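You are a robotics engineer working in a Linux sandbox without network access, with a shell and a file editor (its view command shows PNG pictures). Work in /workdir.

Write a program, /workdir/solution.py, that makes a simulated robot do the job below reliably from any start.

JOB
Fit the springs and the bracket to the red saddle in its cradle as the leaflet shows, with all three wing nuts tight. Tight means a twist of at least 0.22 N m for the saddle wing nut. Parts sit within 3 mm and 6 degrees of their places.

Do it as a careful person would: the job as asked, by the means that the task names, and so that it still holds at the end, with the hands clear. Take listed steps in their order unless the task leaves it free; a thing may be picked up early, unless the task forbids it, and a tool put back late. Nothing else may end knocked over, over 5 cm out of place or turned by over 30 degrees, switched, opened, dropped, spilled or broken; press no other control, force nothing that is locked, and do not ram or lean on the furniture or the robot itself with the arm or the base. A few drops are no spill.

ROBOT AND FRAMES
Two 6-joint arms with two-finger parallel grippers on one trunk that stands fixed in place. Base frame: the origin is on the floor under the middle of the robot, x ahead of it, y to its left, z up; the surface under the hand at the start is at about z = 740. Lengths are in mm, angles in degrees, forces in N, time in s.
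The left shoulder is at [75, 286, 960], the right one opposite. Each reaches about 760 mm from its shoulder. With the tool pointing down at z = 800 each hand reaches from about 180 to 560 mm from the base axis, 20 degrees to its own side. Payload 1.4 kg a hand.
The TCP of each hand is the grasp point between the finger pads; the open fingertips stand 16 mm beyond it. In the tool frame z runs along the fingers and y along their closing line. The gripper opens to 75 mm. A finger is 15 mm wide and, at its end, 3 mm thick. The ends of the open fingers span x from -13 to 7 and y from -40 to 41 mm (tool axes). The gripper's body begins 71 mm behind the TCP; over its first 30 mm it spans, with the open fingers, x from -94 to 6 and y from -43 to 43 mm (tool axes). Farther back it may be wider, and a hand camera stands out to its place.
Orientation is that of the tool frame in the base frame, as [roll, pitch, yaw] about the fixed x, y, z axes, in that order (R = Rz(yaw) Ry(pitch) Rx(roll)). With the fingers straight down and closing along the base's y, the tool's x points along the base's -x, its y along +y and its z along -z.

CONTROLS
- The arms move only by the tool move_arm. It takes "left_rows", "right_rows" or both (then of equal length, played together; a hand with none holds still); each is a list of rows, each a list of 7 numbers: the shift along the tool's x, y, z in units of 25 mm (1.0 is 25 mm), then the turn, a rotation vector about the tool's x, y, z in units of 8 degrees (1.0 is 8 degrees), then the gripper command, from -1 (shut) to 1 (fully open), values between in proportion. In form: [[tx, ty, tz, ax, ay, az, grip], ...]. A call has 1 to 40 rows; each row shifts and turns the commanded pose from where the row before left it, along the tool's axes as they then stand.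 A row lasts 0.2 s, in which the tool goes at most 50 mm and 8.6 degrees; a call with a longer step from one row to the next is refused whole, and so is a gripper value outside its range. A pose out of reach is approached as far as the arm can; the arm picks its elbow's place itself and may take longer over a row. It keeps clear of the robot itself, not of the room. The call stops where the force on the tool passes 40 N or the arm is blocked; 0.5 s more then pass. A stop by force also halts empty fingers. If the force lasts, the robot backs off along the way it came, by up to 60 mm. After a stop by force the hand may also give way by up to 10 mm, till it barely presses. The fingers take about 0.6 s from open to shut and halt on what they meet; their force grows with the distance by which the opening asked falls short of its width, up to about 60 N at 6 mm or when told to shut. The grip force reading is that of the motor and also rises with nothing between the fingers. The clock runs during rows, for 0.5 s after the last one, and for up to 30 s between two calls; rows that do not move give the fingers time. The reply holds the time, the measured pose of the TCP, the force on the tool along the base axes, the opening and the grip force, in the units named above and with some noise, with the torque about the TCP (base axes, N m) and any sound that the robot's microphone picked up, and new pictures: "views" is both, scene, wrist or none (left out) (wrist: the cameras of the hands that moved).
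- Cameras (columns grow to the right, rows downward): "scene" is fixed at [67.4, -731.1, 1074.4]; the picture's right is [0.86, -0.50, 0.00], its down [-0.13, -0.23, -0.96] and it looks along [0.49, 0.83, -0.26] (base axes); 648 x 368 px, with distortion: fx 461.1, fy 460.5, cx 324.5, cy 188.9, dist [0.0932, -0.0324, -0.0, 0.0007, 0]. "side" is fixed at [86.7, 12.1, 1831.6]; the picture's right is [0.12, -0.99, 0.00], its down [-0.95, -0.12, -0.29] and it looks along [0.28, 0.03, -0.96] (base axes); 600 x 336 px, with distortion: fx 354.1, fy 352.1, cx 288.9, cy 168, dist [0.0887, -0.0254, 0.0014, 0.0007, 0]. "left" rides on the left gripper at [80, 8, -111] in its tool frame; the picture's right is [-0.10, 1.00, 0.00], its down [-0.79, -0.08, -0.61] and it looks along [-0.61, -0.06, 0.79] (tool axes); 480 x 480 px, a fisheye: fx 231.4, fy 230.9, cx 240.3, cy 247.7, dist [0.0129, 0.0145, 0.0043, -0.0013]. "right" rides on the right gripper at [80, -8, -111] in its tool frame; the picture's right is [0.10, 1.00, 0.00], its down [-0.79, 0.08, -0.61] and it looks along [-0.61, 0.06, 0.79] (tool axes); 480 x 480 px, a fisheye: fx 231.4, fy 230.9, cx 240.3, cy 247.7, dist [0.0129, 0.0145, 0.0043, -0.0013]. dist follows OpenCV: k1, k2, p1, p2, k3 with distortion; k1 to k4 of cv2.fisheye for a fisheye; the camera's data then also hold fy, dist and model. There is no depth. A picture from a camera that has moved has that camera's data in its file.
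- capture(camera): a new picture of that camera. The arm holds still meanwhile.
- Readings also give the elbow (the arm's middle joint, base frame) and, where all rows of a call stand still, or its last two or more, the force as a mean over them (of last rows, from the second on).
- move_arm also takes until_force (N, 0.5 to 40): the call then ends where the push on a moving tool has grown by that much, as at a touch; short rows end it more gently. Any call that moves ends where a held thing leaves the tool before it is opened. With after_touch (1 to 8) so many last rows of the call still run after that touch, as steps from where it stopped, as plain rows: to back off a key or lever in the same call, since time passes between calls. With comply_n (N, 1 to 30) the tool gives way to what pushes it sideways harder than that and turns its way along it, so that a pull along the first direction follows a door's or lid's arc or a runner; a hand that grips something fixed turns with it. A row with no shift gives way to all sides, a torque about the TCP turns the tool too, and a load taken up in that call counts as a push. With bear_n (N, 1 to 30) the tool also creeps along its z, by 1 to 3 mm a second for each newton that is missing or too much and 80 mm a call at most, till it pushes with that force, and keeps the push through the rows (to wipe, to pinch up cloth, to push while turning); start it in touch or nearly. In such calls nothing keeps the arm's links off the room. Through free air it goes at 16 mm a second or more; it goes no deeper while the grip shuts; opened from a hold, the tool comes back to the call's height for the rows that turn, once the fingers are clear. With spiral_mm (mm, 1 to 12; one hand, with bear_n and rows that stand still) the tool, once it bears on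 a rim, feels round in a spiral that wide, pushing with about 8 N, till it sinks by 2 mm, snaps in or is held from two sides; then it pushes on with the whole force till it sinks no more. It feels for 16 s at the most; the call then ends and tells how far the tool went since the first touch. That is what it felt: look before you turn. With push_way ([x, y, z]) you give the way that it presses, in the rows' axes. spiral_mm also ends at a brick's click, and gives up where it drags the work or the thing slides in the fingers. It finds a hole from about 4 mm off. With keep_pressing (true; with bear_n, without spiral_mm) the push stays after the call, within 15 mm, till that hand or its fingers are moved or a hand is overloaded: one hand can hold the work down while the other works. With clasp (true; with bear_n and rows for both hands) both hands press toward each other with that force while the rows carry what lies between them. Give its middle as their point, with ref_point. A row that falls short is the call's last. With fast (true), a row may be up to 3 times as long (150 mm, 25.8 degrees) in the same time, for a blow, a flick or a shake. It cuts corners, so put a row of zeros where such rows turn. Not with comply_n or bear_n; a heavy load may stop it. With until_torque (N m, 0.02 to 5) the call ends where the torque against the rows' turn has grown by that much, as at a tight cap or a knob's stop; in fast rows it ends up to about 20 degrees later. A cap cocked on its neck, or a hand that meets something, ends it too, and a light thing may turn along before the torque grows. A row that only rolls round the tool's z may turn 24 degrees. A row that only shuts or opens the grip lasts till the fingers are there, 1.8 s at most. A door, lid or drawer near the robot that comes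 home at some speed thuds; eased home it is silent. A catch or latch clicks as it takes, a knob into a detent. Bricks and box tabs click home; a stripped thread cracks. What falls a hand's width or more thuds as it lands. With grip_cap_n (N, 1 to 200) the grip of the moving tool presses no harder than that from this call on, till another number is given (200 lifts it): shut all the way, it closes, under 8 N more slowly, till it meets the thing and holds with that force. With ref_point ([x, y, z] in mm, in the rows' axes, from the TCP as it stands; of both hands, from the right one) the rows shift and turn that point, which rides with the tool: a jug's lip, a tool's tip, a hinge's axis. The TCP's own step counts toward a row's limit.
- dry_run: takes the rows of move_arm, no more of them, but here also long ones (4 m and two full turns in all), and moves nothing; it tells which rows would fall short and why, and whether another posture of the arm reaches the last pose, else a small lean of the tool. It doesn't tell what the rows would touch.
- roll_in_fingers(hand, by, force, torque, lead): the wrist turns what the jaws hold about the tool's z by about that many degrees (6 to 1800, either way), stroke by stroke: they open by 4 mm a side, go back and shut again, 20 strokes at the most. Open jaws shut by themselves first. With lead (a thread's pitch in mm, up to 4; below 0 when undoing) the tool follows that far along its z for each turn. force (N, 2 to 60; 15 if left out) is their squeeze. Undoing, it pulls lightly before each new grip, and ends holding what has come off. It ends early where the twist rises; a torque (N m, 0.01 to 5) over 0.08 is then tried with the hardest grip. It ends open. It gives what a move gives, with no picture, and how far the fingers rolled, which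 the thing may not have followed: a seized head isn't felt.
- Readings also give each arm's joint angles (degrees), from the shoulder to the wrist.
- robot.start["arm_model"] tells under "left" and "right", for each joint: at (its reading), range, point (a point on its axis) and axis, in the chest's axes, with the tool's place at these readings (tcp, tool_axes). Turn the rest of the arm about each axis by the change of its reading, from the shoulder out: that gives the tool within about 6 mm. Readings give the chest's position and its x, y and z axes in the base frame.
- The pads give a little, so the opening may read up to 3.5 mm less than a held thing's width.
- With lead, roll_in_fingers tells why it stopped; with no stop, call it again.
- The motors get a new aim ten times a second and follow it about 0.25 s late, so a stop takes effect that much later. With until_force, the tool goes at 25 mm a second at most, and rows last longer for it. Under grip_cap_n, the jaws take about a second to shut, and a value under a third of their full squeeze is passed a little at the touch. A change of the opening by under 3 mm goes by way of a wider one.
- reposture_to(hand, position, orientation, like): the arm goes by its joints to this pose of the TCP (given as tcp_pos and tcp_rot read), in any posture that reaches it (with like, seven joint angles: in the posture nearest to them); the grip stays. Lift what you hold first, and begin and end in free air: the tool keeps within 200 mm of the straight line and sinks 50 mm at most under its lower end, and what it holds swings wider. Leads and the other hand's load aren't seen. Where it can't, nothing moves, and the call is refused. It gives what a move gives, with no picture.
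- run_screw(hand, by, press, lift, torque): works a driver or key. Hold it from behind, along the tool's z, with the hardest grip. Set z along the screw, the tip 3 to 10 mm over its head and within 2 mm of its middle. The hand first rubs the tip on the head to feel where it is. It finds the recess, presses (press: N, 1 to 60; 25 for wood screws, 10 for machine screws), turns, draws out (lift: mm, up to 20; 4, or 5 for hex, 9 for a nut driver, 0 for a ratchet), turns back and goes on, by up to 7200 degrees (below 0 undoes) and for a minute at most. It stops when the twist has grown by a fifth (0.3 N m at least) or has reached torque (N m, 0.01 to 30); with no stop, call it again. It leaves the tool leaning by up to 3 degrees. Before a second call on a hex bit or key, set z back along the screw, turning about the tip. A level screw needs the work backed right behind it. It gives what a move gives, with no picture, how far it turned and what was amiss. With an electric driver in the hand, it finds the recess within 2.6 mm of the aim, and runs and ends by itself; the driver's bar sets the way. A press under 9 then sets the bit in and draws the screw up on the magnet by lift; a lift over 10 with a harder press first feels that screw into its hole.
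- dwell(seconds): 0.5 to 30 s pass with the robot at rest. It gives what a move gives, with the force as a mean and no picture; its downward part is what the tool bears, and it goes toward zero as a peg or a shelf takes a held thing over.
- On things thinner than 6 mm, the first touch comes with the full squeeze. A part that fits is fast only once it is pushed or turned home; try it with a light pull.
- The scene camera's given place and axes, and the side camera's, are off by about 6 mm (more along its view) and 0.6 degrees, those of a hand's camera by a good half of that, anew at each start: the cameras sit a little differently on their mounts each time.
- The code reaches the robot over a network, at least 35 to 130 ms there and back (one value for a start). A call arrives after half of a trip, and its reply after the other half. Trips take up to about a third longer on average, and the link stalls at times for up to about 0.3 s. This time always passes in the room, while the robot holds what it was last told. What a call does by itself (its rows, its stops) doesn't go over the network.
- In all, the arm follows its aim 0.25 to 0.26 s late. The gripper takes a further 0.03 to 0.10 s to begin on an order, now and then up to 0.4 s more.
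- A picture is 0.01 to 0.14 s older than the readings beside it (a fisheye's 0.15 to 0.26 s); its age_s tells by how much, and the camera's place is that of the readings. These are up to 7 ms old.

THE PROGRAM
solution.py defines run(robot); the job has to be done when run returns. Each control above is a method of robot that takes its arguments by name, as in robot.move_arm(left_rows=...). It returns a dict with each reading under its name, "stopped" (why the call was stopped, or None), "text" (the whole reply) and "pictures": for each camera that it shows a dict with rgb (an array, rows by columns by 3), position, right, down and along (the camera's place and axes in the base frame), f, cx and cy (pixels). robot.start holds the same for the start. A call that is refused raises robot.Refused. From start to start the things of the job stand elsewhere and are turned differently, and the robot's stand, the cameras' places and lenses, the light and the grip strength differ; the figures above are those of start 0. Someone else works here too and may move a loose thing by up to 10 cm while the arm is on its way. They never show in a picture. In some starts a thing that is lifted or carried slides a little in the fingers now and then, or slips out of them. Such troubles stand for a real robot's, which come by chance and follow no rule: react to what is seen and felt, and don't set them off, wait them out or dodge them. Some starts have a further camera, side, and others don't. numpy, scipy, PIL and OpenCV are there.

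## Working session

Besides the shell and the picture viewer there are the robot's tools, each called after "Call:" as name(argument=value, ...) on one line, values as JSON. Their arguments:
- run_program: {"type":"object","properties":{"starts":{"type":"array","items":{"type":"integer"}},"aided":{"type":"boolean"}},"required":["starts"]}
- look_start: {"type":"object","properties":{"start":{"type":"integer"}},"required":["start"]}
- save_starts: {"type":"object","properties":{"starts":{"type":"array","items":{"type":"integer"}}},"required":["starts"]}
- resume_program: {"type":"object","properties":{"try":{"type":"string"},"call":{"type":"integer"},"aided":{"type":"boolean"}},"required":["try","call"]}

Start 0 reads:
clock: 0.0
left_tcp_pos: [263.7, 67.3, 1013.3]
left_tcp_rot: [-179.6, -0.1, 179.7]
left_wrist_force: [0.4, 0.3, -0.4]
left_wrist_torque: [-0.01, 0.01, 0.04]
left_gripper_width: 75.0
left_grip_force: 0.1
left_joint angles: [43.1, 15.4, 0.0, 79.5, 84.9, 89.6, 42.8]
left_elbow: [126.2, 239.0, 1215.1]
right_tcp_pos: [307.5, -245.5, 1017.0]
right_tcp_rot: [179.6, -0.2, -180.0]
right_wrist_force: [0.2, 0.5, 0.4]
right_wrist_torque: [0.03, 0.02, 0.01]
right_gripper_width: 75.0
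right_grip_force: 0.0
right_joint angles: [10.3, 5.9, 0.0, 90.0, 84.2, 89.5, 10.3]
right_elbow: [106.0, -292.0, 1223.0]
chest position: [-0.1, 0.2, 960.0]
chest axes: [[1.0, -0.0004, 0.0], [0.0004, 1.0, 0.0], [0.0, 0.0, 1.0]]
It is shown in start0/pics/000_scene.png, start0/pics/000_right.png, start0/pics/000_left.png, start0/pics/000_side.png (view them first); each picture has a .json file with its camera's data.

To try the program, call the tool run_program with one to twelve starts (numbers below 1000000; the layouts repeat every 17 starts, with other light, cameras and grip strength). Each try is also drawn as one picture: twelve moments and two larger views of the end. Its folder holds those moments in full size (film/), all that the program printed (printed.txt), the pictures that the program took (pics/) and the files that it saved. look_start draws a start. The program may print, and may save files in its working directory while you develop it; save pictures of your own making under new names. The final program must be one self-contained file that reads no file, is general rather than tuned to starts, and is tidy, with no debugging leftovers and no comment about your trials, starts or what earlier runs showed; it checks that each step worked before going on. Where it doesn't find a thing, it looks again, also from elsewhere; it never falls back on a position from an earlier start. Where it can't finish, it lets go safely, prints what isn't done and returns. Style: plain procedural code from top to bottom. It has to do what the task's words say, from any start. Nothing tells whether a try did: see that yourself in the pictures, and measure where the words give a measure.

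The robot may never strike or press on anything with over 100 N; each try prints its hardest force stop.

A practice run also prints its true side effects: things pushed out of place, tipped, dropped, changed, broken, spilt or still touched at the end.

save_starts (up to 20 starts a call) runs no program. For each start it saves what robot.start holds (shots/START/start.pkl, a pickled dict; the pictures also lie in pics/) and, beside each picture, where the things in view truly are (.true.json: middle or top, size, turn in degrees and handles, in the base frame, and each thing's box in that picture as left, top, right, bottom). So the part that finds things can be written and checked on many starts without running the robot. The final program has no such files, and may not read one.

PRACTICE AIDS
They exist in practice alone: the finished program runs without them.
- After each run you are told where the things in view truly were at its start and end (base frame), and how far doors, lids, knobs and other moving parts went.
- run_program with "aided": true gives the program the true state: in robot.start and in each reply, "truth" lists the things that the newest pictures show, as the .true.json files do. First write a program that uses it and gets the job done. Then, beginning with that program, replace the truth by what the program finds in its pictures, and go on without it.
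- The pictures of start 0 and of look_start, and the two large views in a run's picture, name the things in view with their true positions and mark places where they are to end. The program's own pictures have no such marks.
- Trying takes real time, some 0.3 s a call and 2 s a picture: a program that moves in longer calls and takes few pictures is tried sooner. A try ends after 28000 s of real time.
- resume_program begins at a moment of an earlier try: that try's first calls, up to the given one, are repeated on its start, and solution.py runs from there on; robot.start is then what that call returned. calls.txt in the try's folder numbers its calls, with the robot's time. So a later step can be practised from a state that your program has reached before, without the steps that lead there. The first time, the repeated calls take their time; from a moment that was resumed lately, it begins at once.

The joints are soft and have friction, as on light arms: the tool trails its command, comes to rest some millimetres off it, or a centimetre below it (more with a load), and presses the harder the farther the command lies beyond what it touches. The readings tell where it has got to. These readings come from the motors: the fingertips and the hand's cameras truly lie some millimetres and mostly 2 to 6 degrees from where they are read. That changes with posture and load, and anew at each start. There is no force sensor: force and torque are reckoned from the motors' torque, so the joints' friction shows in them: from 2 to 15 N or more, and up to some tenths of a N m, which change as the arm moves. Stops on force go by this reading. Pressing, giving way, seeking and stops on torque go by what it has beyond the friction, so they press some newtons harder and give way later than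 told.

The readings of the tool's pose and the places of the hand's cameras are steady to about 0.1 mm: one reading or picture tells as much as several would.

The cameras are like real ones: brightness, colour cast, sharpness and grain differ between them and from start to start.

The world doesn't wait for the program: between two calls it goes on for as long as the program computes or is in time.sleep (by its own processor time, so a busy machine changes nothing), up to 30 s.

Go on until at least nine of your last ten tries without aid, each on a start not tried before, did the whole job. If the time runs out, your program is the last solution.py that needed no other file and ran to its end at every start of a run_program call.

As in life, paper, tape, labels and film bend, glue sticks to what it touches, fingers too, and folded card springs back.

```bash
cd /workdir; ls -laR . | head -50; cat start0/pics/*.json; nproc; free -g; python3 -V; pip list 2>/dev/null
```

```text
.:
total 16
drwxr-xr-x  4 agent agent 4096 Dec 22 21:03 .
drwxr-xr-x 22 root  root  4096 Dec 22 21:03 ..
drwxr-xr-x  2 agent agent 4096 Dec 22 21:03 pics
drwxr-xr-x  3 agent agent 4096 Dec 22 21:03 start0

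./pics:
total 8
drwxr-xr-x 2 agent agent 4096 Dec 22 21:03 .
drwxr-xr-x 4 agent agent 4096 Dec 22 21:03 ..

./start0:
total 12
drwxr-xr-x 3 agent agent 4096 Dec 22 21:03 .
drwxr-xr-x 4 agent agent 4096 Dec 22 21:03 ..
drwxr-xr-x 2 agent agent 4096 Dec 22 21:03 pics

./start0/pics:
total 1380
drwxr-xr-x 2 agent agent   4096 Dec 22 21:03 .
drwxr-xr-x 3 agent agent   4096 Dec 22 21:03 ..
-rw-r--r-- 1 agent agent    272 Jan  1  1970 000_left.json
-rw-r--r-- 1 agent agent 324993 Jan  1  1970 000_left.png
-rw-r--r-- 1 agent agent    272 Jan  1  1970 000_right.json
-rw-r--r-- 1 agent agent 314369 Jan  1  1970 000_right.png
-rw-r--r-- 1 agent agent    271 Jan  1  1970 000_scene.json
-rw-r--r-- 1 agent agent 404955 Jan  1  1970 000_scene.png
-rw-r--r-- 1 agent agent    270 Jan  1  1970 000_side.json
-rw-r--r-- 1 agent agent 338889 Jan  1  1970 000_side.png
{"position": [183.9, 75.2, 1124.3], "right": [0.104, 0.9945, -0.0061], "down": [0.7872, -0.0785, 0.6117], "along": [0.6079, -0.0685, -0.7911], "f": 231.4, "cx": 240.3, "cy": 247.7, "fy": 230.9, "dist": [0.0129, 0.0145, 0.0043, -0.0013], "model": "fisheye", "age_s": 0.192}{"position": [227.8, -254.1, 1127.6], "right": [-0.0961, 0.9953, 0.009], "down": [0.7891, 0.0706, 0.6102], "along": [0.6067, 0.0657, -0.7922], "f": 231.4, "cx": 240.3, "cy": 247.7, "fy": 230.9, "dist": [0.0129, 0.0145, 0.0043, -0.0013], "model": "fisheye", "age_s": 0.198}{"position": [67.4, -731.1, 1074.4], "right": [0.864, -0.5035, 0.0], "down": [-0.1332, -0.2285, -0.9644], "along": [0.4856, 0.8332, -0.2645], "f": 461.1, "cx": 324.5, "cy": 188.9, "fy": 460.5, "dist": [0.0932, -0.0324, -0.0, 0.0007, 0], "model": "radial", "age_s": 0.041}{"position": [86.7, 12.1, 1831.6], "right": [0.1202, -0.9927, 0.0], "down": [-0.951, -0.1152, -0.287], "along": [0.2849, 0.0345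, -0.9579], "f": 354.1, "cx": 288.9, "cy": 168.0, "fy": 352.1, "dist": [0.0887, -0.0254, 0.0014, 0.0007, 0], "model": "radial", "age_s": 0.026}2
               total        used        free      shared  buff/cache   available
Mem:               3           0           3           0           0           3
Swap:              0           0           0
Python 3.13.15
```

View /workdir/start0/pics/000_scene.png

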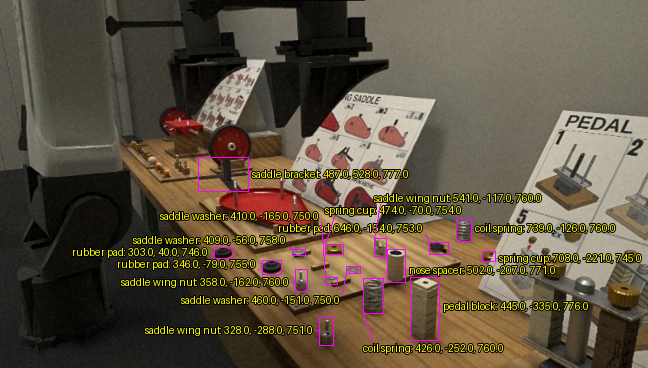

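View /workdir/start0/pics/000_right.png

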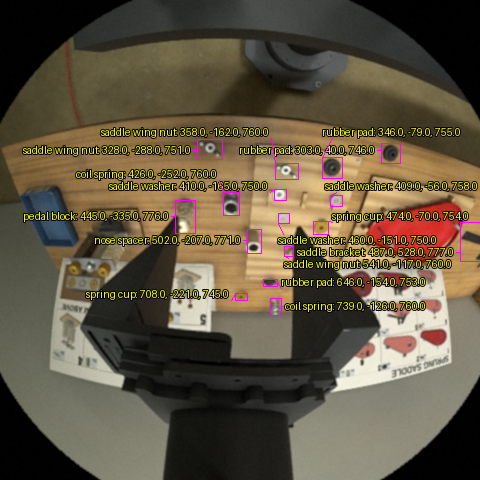

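View /workdir/start0/pics/000_left.png

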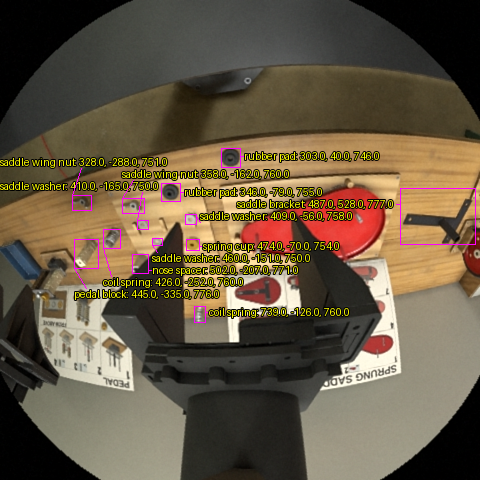

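View /workdir/start0/pics/000_side.png

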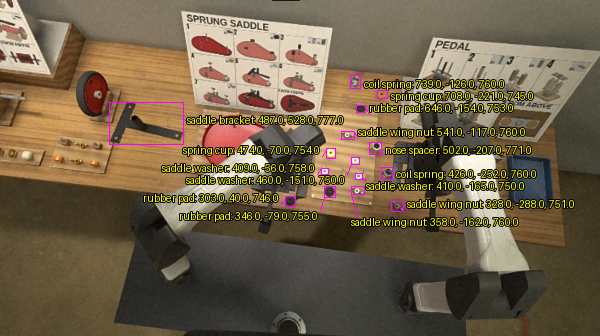

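Call:
save_starts(starts=[0,1,2,3,4,5,6,7,8,9,10,11,12,13,14,15,16])

```text
shots/0: start.pkl, pics/000_scene.true.json, pics/000_right.true.json, pics/000_left.true.json, pics/000_side.true.json
shots/1: start.pkl, pics/000_scene.true.json, pics/000_right.true.json, pics/000_left.true.json, pics/000_side.true.json
shots/2: start.pkl, pics/000_scene.true.json, pics/000_right.true.json, pics/000_left.true.json, pics/000_side.true.json
shots/3: start.pkl, pics/000_scene.true.json, pics/000_right.true.json, pics/000_left.true.json, pics/000_side.true.json
shots/4: start.pkl, pics/000_scene.true.json, pics/000_right.true.json, pics/000_left.true.json, pics/000_side.true.json
shots/5: start.pkl, pics/000_scene.true.json, pics/000_right.true.json, pics/000_left.true.json, pics/000_side.true.json
shots/6: start.pkl, pics/000_scene.true.json, pics/000_right.true.json, pics/000_left.true.json, pics/000_side.true.json
shots/7: start.pkl, pics/000_scene.true.json, pics/000_right.true.json, pics/000_left.true.json, pics/000_side.true.json
shots/8: start.pkl, pics/000_scene.true.json, pics/000_right.true.json, pics/000_left.true.json, pics/000_side.true.json
shots/9: start.pkl, pics/000_scene.true.json, pics/000_right.true.json, pics/000_left.true.json, pics/000_side.true.json
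shots/10: start.pkl, pics/000_scene.true.json, pics/000_right.true.json, pics/000_left.true.json, pics/000_side.true.json
shots/11: start.pkl, pics/000_scene.true.json, pics/000_right.true.json, pics/000_left.true.json, pics/000_side.true.json
shots/12: start.pkl, pics/000_scene.true.json, pics/000_right.true.json, pics/000_left.true.json, pics/000_side.true.json
shots/13: start.pkl, pics/000_scene.true.json, pics/000_right.true.json, pics/000_left.true.json, pics/000_side.true.json
shots/14: start.pkl, pics/000_scene.true.json, pics/000_right.true.json, pics/000_left.true.json, pics/000_side.true.json
shots/15: start.pkl, pics/000_scene.true.json, pics/000_right.true.json, pics/000_left.true.json, pics/000_side.true.json
shots/16: start.pkl, pics/000_scene.true.json, pics/000_right.true.json, pics/000_left.true.json, pics/000_side.true.json
```

View /workdir/tmp/side0.png

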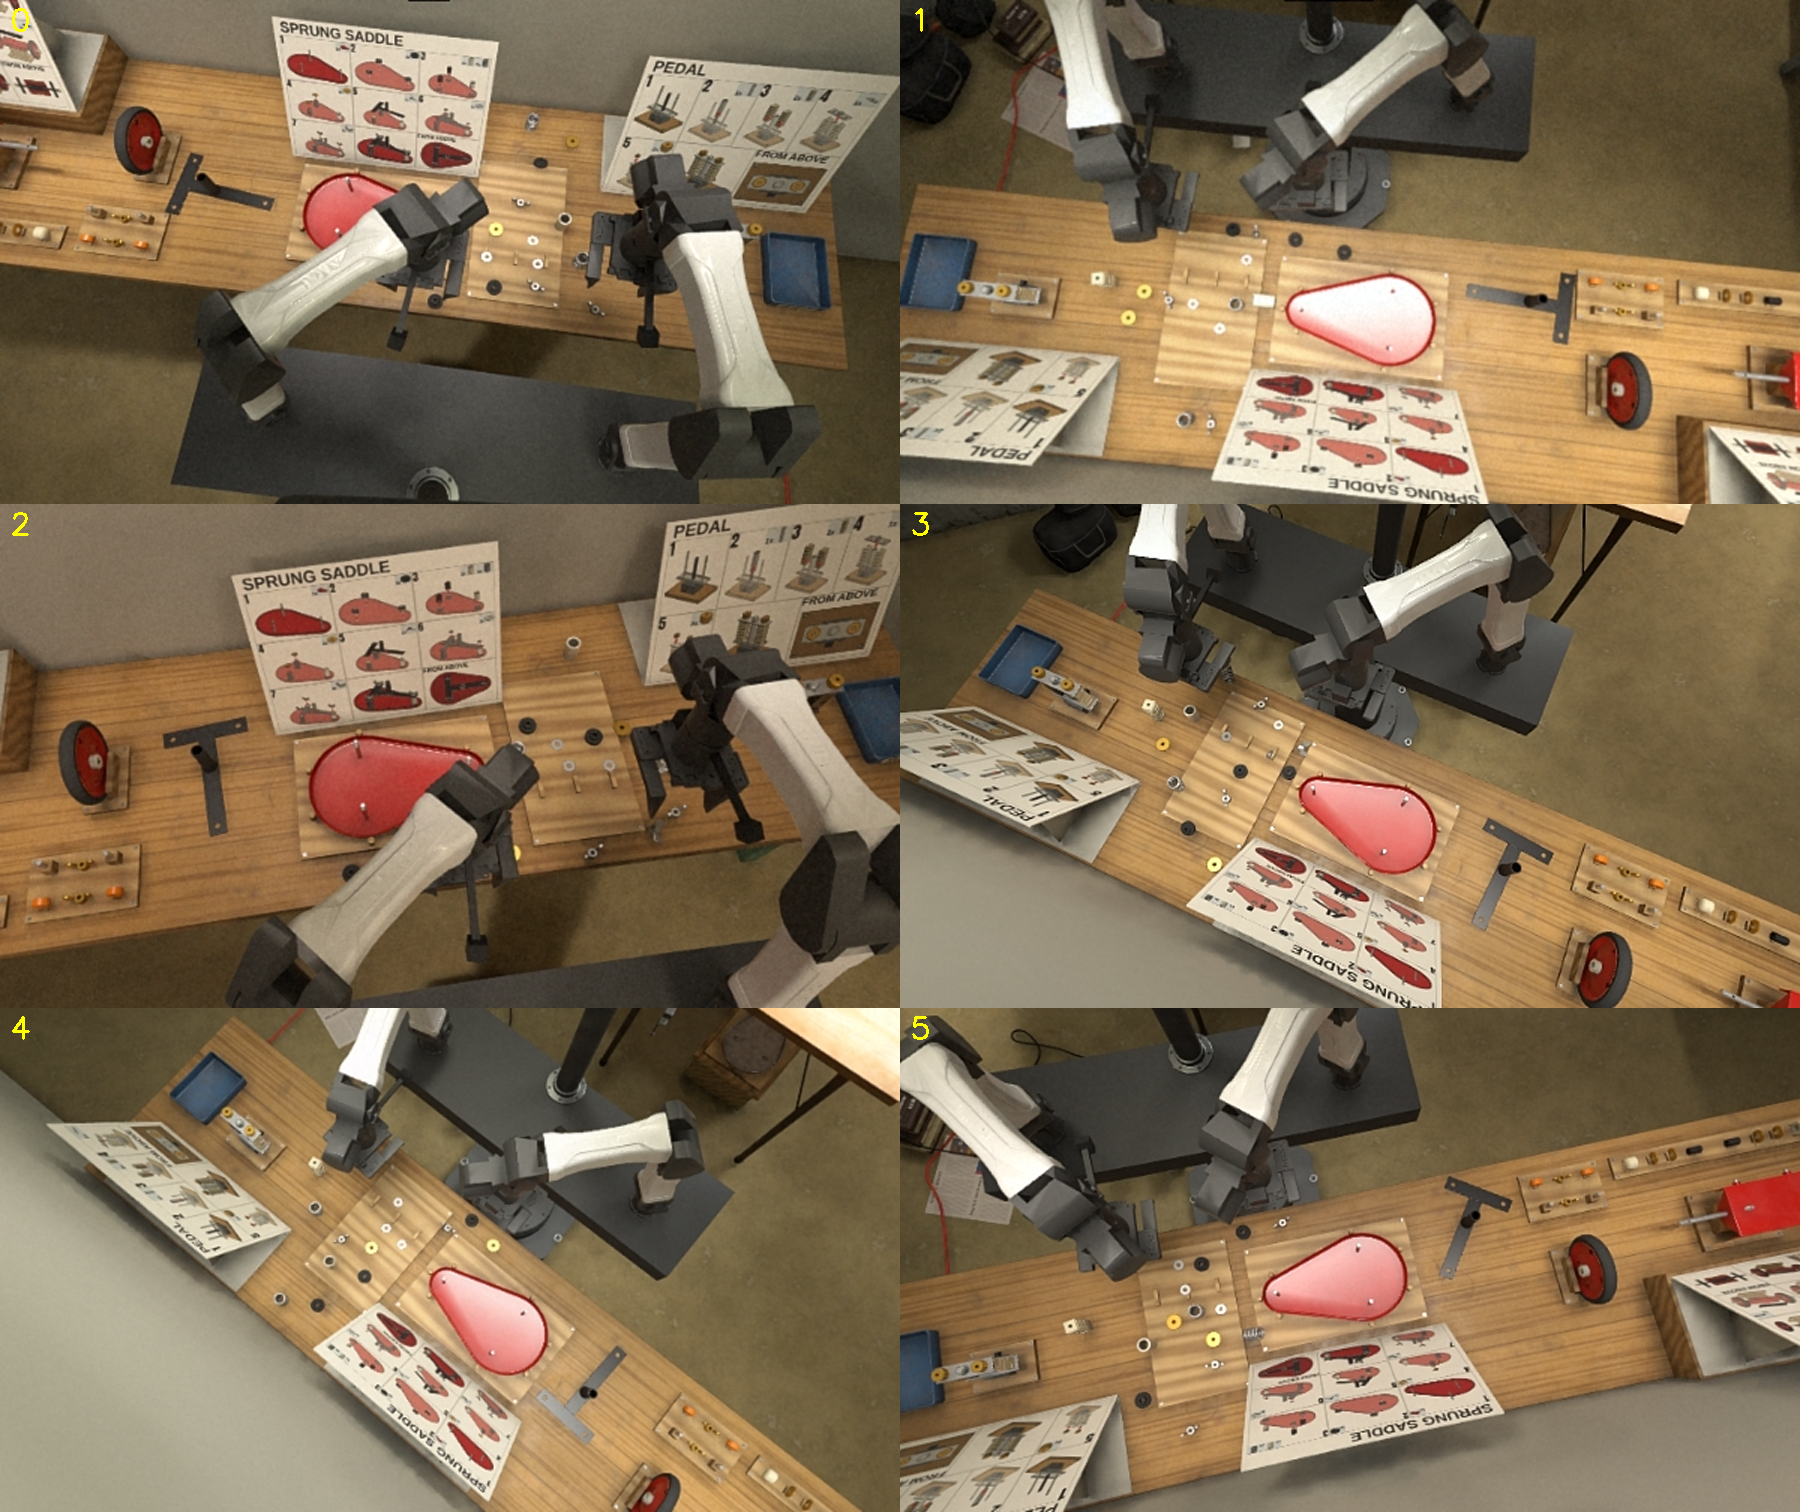

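View /workdir/tmp/scene0.png

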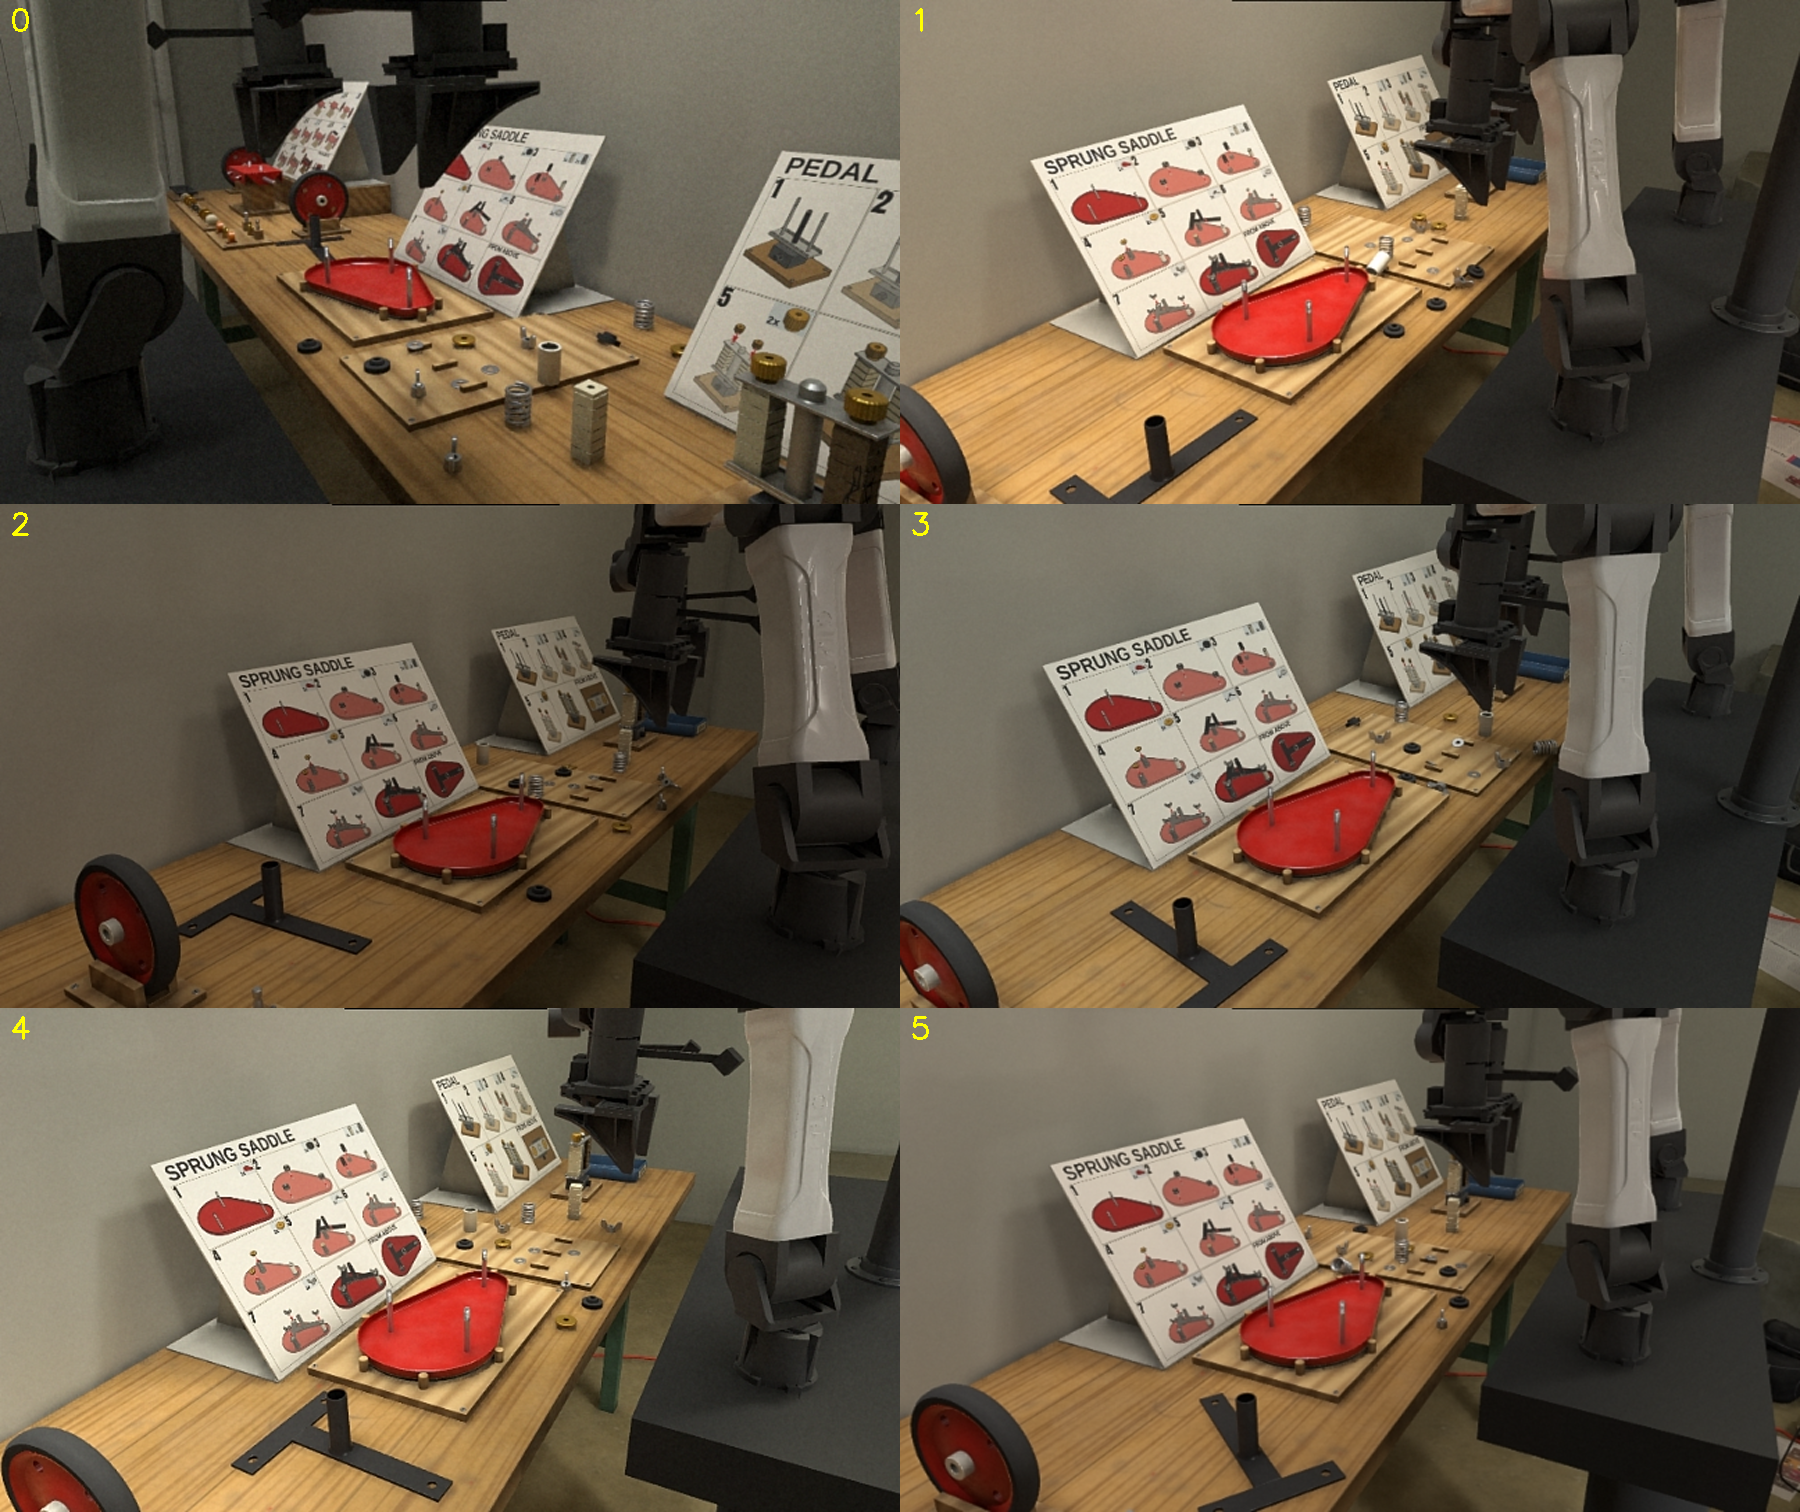

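```bash
cd /workdir; python3 -c "
import pickle,json,numpy as np
np.set_printoptions(suppress=True,precision=3)
for s in range(17):
    st=pickle.load(open(f'shots/{s}/start.pkl','rb'))
    p=st['pictures']
    print(s,p['scene']['position'],p['side']['position'],p['left']['f'],p['left']['cx'],p['left']['cy'],p['right']['f'],p['right']['dist'])
for c in ['side','scene','left','right']:
  for t in json.load(open(f'shots/9/pics/000_{c}.true.json'))['things']:
    if 'red' in t['name']: print(c,t)
"; python3 -c "
import cv2,numpy as np
a=[cv2.resize(cv2.imread(f'shots/{s}/pics/000_{c}.png'),None,fx=2,fy=2,interpolation=cv2.INTER_CUBIC) for s,c in [(3,'right'),(3,'left')]]
cv2.imwrite('tmp/a.png',np.hstack(a))"
```

```text
0 [  67.4 -731.1 1074.4] [  86.7   12.1 1831.6] 231.4 240.3 247.7 231.4 [ 0.013  0.015  0.004 -0.001]
1 [ -36.3  864.4 1265.2] [ 570.6   90.1 1873.2] 231.4 240.3 247.7 231.4 [ 0.013  0.015  0.004 -0.001]
2 [  14.3  894.5 1164.1] [  81.5   87.6 1831.8] 231.4 240.3 247.7 231.4 [ 0.013  0.015  0.004 -0.001]
3 [ -32.7  879.3 1280.7] [ 663.7  198.9 1823.1] 231.4 240.3 247.7 231.4 [ 0.013  0.015  0.004 -0.001]
4 [  91.7  939.5 1229.1] [ 629.6  186.8 2181. ] 231.4 240.3 247.7 231.4 [ 0.013  0.015  0.004 -0.001]
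5 [  15.1 1008.1 1212. ] [ 582.4  152.7 1867.4] 231.4 240.3 247.7 231.4 [ 0.013  0.015  0.004 -0.001]
6 [  -65.6 -1022.5  1236. ] [  57.9  104.6 1794.8] 231.4 240.3 247.7 231.4 [ 0.013  0.015  0.004 -0.001]
7 [   4.1 -627.6 1127.1] [ -27.3  139.  2157.5] 231.4 240.3 247.7 231.4 [ 0.013  0.015  0.004 -0.001]
8 [  65.9 1003.2 1255.6] [ 650.1  114.8 2247.2] 231.4 240.3 247.7 231.4 [ 0.013  0.015  0.004 -0.001]
9 [ -322.3 -1401.2  1396.3] [  33.9  100.9 1845.8] 231.4 240.3 247.7 231.4 [ 0.013  0.015  0.004 -0.001]
10 [ 136.8 -662.9 1178.4] [  30.2  932.8 1442.2] 231.4 240.3 247.7 231.4 [ 0.013  0.015  0.004 -0.001]
11 [  45.7 -663.3 1180.4] [ 595.3  149.1 1863.3] 231.4 240.3 247.7 231.4 [ 0.013  0.015  0.004 -0.001]
12 [ 216.6 -857.4 1205.5] [ 600.8  -60.1 1889.2] 231.4 240.3 247.7 231.4 [ 0.013  0.015  0.004 -0.001]
13 [ -48.6 -696.6 1073.9] [ 608.2   42.  1873.2] 231.4 240.3 247.7 231.4 [ 0.013  0.015  0.004 -0.001]
14 [  57.8 1077.  1243.2] [ 600.7 -234.7 2156. ] 231.4 240.3 247.7 231.4 [ 0.013  0.015  0.004 -0.001]
15 [  29.6 -684.9 1122.4] [ 131.1   66.7 1812.4] 231.4 240.3 247.7 231.4 [ 0.013  0.015  0.004 -0.001]
16 [ 137.4 -779.7 1160.9] [ -24.4  190.5 2150.7] 231.4 240.3 247.7 231.4 [ 0.013  0.015  0.004 -0.001]
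side {'name': 'red saddle', 'centre': [465.0, 139.0, 789.0], 'size': [308.0, 189.0, 68.0], 'yaw': -90.0, 'tilt': 0, 'foot_top_z': [755.0, 822.0], 'box': [213, 121, 295, 186]}
scene {'name': 'red saddle', 'centre': [465.0, 139.0, 789.0], 'size': [308.0, 189.0, 68.0], 'yaw': -90.0, 'tilt': 0, 'foot_top_z': [755.0, 822.0], 'box': [263, 162, 322, 199]}
left {'name': 'red saddle', 'centre': [465.0, 139.0, 789.0], 'size': [308.0, 189.0, 68.0], 'yaw': -90.0, 'tilt': 0, 'foot_top_z': [755.0, 822.0], 'box': [215, 199, 377, 284]}
right {'name': 'red saddle', 'centre': [465.0, 139.0, 789.0], 'size': [308.0, 189.0, 68.0], 'yaw': -90.0, 'tilt': 0, 'foot_top_z': [755.0, 822.0], 'box': [343, 183, 456, 270]}
```

View /workdir/tmp/a.png

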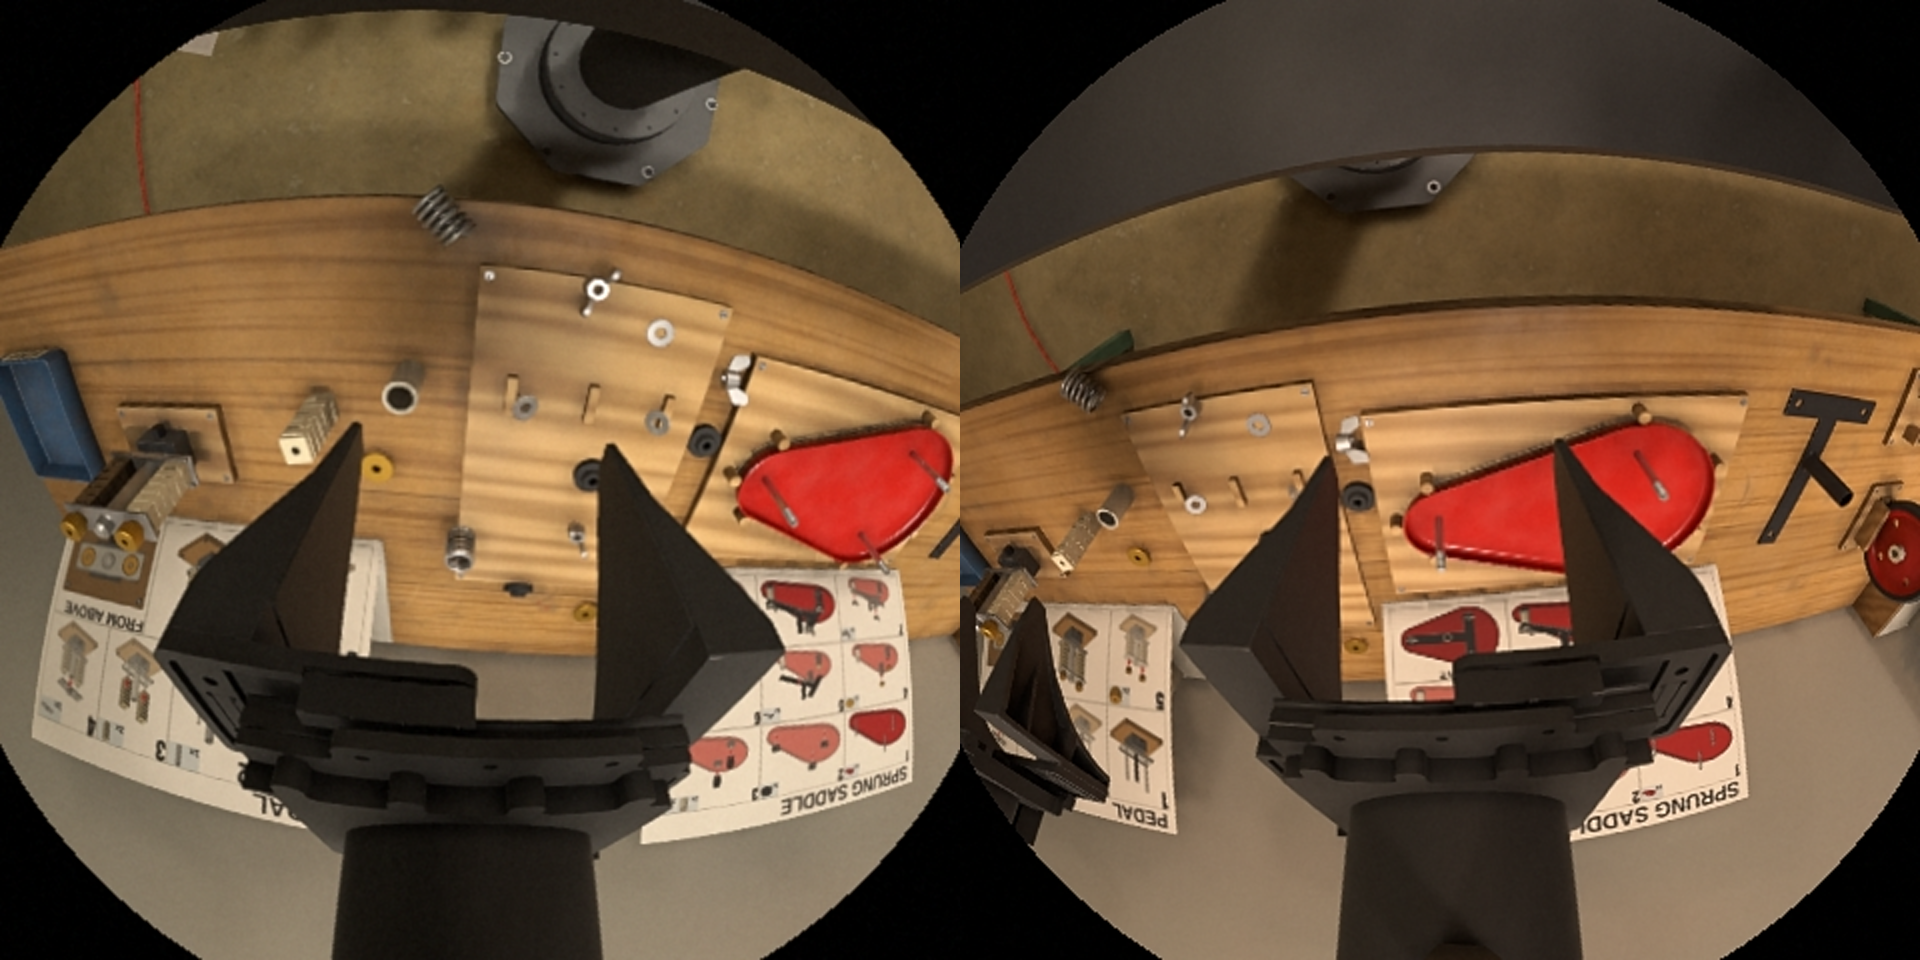

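```bash
cd /workdir; mkdir -p dev; cat > dev/base0.py <<'E'
import numpy as np, cv2, pickle, time
from scipy.spatial.transform import Rotation as Rot
np.set_printoptions(suppress=True, precision=2, linewidth=200)
def pose(r, h):
    return np.array(r[h+'_tcp_pos'], float), Rot.from_euler('xyz', r[h+'_tcp_rot'], degrees=True).as_matrix()
DOWN = np.diag([-1., 1, -1])
def ori(yaw=0, tilt=0, roll=0):
    return (Rot.from_euler('z', yaw, degrees=True) * Rot.from_euler('y', -tilt, degrees=True)).as_matrix() @ DOWN @ Rot.from_euler('z', roll, degrees=True).as_matrix()
def rows_between(p0, R0, p1, R1, g, step=40, astep=8):
    rv = Rot.from_matrix(R0.T @ R1).as_rotvec()
    n = max(1, int(np.ceil(max(np.linalg.norm(p1-p0)/step, np.degrees(np.linalg.norm(rv))/astep))))
    out = []
    for i in range(n):
        R = R0 @ Rot.from_rotvec(rv*i/n).as_matrix()
        out.append([*(R.T @ (p1-p0)/n/25), *(np.degrees(rv)/n/8), g])
    return [[float(x) for x in r] for r in out]
S = {}
LOG = []
def go(robot, h, p, R, g=1, views='none', **kw):
    p0, R0 = pose(S['r'], h)
    r = robot.move_arm(**{h+'_rows': rows_between(p0, R0, np.array(p, float), R, g)}, views=views, **kw)
    S['r'] = r
    p1, R1 = pose(r, h)
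    print(h, 'want', np.array(p), 'err', p1-p, 'rot err', np.degrees(Rot.from_matrix(R1 @ R.T).as_rotvec()), r['stopped'], r['clock'], r[h+'_wrist_force'], r[h+'_joint angles'])
    return r
def snap(robot, h):
    r = robot.capture(camera=h)
    LOG.append(r)
    return r
E
cat dev/base0.py > solution.py; cat >> solution.py <<'E'
def run(robot):
    S['r'] = robot.start
    print(robot.start.get('truth'))
    print([m for m in dir(robot) if not m.startswith('_')])
    t=time.time()
    for i in range(3):
        r = robot.move_arm(left_rows=[[0,0,0,0,0,0,1]]); print(r['left_tcp_pos'], r['left_tcp_rot'], r['clock'])
    print(r['text']); print(r.keys())
    S['r']=r
    for y,z in [(230,950),(130,950),(30,950),(30,880),(130,880),(230,880)]:
        go(robot,'left',[600 if z>900 else 570,y,z],ori(0,25))
        r=snap(robot,'left')
    print(r['text']); print(r.keys())
    for p in ([450,140,900],[450,20,860],[400,200,860]):
        go(robot,'left',p,ori(0,0)); snap(robot,'left')
    go(robot,'left',[480,500,880],ori(0,0)); snap(robot,'left')
    for p in ([346,-79,800],[409,-56,800],[474,-70,800],[460,-151,800],[500,-207,830],[426,-252,830],[358,-162,800]):
        go(robot,'right',np.array(p),ori(0,0)); snap(robot,'right')
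    print(time.time()-t)
    pickle.dump(LOG,open('log.pkl','wb'))
E
```

```text
(no output)
```

Call:
run_program(starts=[0], aided=true)

```text
start 0: the program ran to its end; ended at 28 s after 37 calls; force stops 0; side effects: none; picture: runs/002_start0/film.png
truly, at the start (base frame, mm): rubber pad middle [303.0, 40.0, 746.0], turned 40.0 degrees; saddle washer middle [409.0, -56.0, 758.0], turned -77.0 degrees; rubber pad middle [646.0, -154.0, 753.0], turned -20.0 degrees; saddle washer middle [460.0, -151.0, 750.0], turned -75.0 degrees; rubber pad middle [346.0, -79.0, 755.0], turned 120.0 degrees; saddle washer middle [410.0, -165.0, 750.0], turned -98.0 degrees; coil spring middle [426.0, -252.0, 760.0], turned -111.0 degrees; spring cup middle [474.0, -70.0, 754.0], turned 108.0 degrees; coil spring middle [739.0, -126.0, 760.0], turned 38.0 degrees; spring cup middle [708.0, -221.0, 745.0], turned -104.0 degrees; nose spacer middle [502.0, -207.0, 771.0], turned 9.0 degrees; saddle bracket middle [487.0, 528.0, 777.0], turned -97.0 degrees; saddle wing nut middle [541.0, -117.0, 760.0], turned -103.0 degrees; saddle wing nut middle [358.0, -162.0, 760.0], turned 64.0 degrees; saddle wing nut middle [328.0, -288.0, 751.0], turned -126.0 degrees; pedal block middle [445.0, -335.0, 776.0], turned -80.0 degrees
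truly, at the end (base frame, mm): rubber pad middle [303.0, 40.0, 746.0], turned 40.0 degrees; saddle washer middle [409.0, -56.0, 758.0], turned -77.0 degrees; rubber pad middle [646.0, -154.0, 753.0], turned -20.0 degrees; saddle washer middle [460.0, -151.0, 750.0], turned -75.0 degrees; rubber pad middle [346.0, -79.0, 755.0], turned 120.0 degrees; saddle washer middle [410.0, -165.0, 750.0], turned -98.0 degrees; coil spring middle [426.0, -252.0, 760.0], turned -111.0 degrees; spring cup middle [474.0, -70.0, 754.0], turned 108.0 degrees; coil spring middle [739.0, -126.0, 760.0], turned 38.0 degrees; spring cup middle [708.0, -221.0, 745.0], turned -104.0 degrees; nose spacer middle [502.0, -207.0, 771.0], turned 9.0 degrees; saddle bracket middle [487.0, 528.0, 777.0], turned -97.0 degrees; saddle wing nut middle [541.0, -117.0, 760.0], turned -103.0 degrees; saddle wing nut middle [358.0, -162.0, 760.0], turned 64.0 degrees; saddle wing nut middle [328.0, -288.0, 751.0], turned -126.0 degrees; pedal block middle [445.0, -335.0, 776.0], turned -80.0 degrees
s', 'truth', 'pictures'])
left want [600 230 950] err [-1.9  0.3 -3.3] rot err [0.18 0.8  0.18] None 5.1 [-1.5, -1.3, 0.1] [7.9, 63.0, 0.0, 16.4, 76.7, 93.4, 7.3]
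left want [600 130 950] err [ 3.4 91.5 12.2] rot err [-0.45 -2.2  -0.02] None 6.0 [-1.3, 0.4, 0.1] [8.7, 61.6, 0.0, 16.2, 75.3, 93.5, 7.9]
left want [600  30 950] err [ -7.1 171.5 -17.1] rot err [ 0.1   2.3  -0.36] None 6.9 [1.2, 0.1, -0.7] [11.0, 64.8, 0.0, 15.8, 77.1, 94.2, 9.8]
left want [570  30 880] err [12.3 42.8 38.2] rot err [-1.15 -3.2  -0.28] None 8.4 [-1.2, 1.2, -0.8] [24.9, 66.4, 0.0, 17.4, 69.8, 100.4, 22.4]
left want [570 130 880] err [ -4.3   3.2 -12.4] rot err [1.   0.9  0.86] None 9.5 [1.1, -1.2, -0.7] [19.6, 51.8, 0.0, 55.9, 49.9, 99.1, 18.4]
left want [570 230 880] err [0.6 0.4 0.8] rot err [ 0.18  0.8  -0.02] None 10.8 [2.9, -0.4, 0.9] [8.2, 45.1, 0.0, 65.0, 45.9, 93.5, 7.5]
taken
dict_keys(['stopped', 'text', 'taken', 'truth', 'pictures'])
left want [450 140 900] err [0.4 3.1 4.8] rot err [ 0.19 -1.   -0.8 ] None 12.4 [-1.2, 1.0, -0.1] [20.1, 44.9, 0.0, 59.2, 75.1, 90.5, 19.3]
left want [450  20 860] err [-2.8  2.8 -2.6] rot err [0.1 1.  0.5] None 13.9 [-0.4, 0.5, -0.2] [32.6, 70.4, 0.0, 22.4, 88.2, 89.6, 33.1]
left want [400 200 860] err [ 0.4 -7.  -6. ] rot err [-0.1  0.7  0. ] None 15.6 [0.5, -0.5, 0.2] [15.4, 33.3, 0.0, 90.6, 56.8, 89.7, 15.4]
left want [480 500 880] err [-0.3  1.1 -0.6] rot err [-0.6  0.2  0.2] None 18.1 [2.2, 1.3, -1.0] [-23.6, 65.3, 0.0, 27.2, 87.9, 89.6, -23.4]
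right want [346 -79 800] err [-3.5 -2.5  0.5] rot err [0.2 0.6 0.3] None 20.2 [-0.7, -1.1, 0.2] [33.6, 36.9, 0.0, 98.0, 45.5, 89.5, 33.4]
right want [409 -56 800] err [2.2 4.6 3.2] rot err [ 0.3 -0.8 -0.3] None 21.5 [-1.6, -1.3, 0.3] [32.2, 50.9, 0.0, 71.9, 56.3, 90.1, 32.5]
right want [474 -70 800] err [ 1.2 -0.5  0.1] rot err [-0.4  0.1  0. ] None 22.7 [-0.6, -1.2, 0.9] [26.7, 67.1, 0.0, 41.8, 71.4, 90.3, 26.6]
right want [ 460 -151  800] err [-4.3 -2.6 -9.1] rot err [-0.7   1.1  -0.39] None 24.0 [3.7, 1.1, -0.9] [18.5, 53.3, 0.0, 70.7, 57.2, 90.3, 18.9]
right want [ 500 -207  830] err [ 1.6  0.9 10.2] rot err [ 0.31 -1.6   0.4 ] None 25.1 [-4.3, 0.3, -0.4] [11.0, 55.3, 0.0, 54.9, 68.1, 90.0, 10.6]
right want [ 426 -252  830] err [ 1.5  0.6 -6.8] rot err [ 0.1  0.9 -0.1] None 26.4 [2.3, 0.5, 0.6] [6.6, 39.3, 0.0, 88.2, 53.4, 89.8, 6.7]
right want [ 358 -162  800] err [ 0.3 -1.5 -1.7] rot err [0.3 0.5 0.6] None 27.8 [2.0, 0.4, -1.4] [21.6, 32.8, 0.0, 105.7, 41.9, 89.6, 21.0]
36.82107710838318
```

```bash
cd /workdir; ls
```

```text
dev
pics
runs
shots
solution.py
start0
tmp
```

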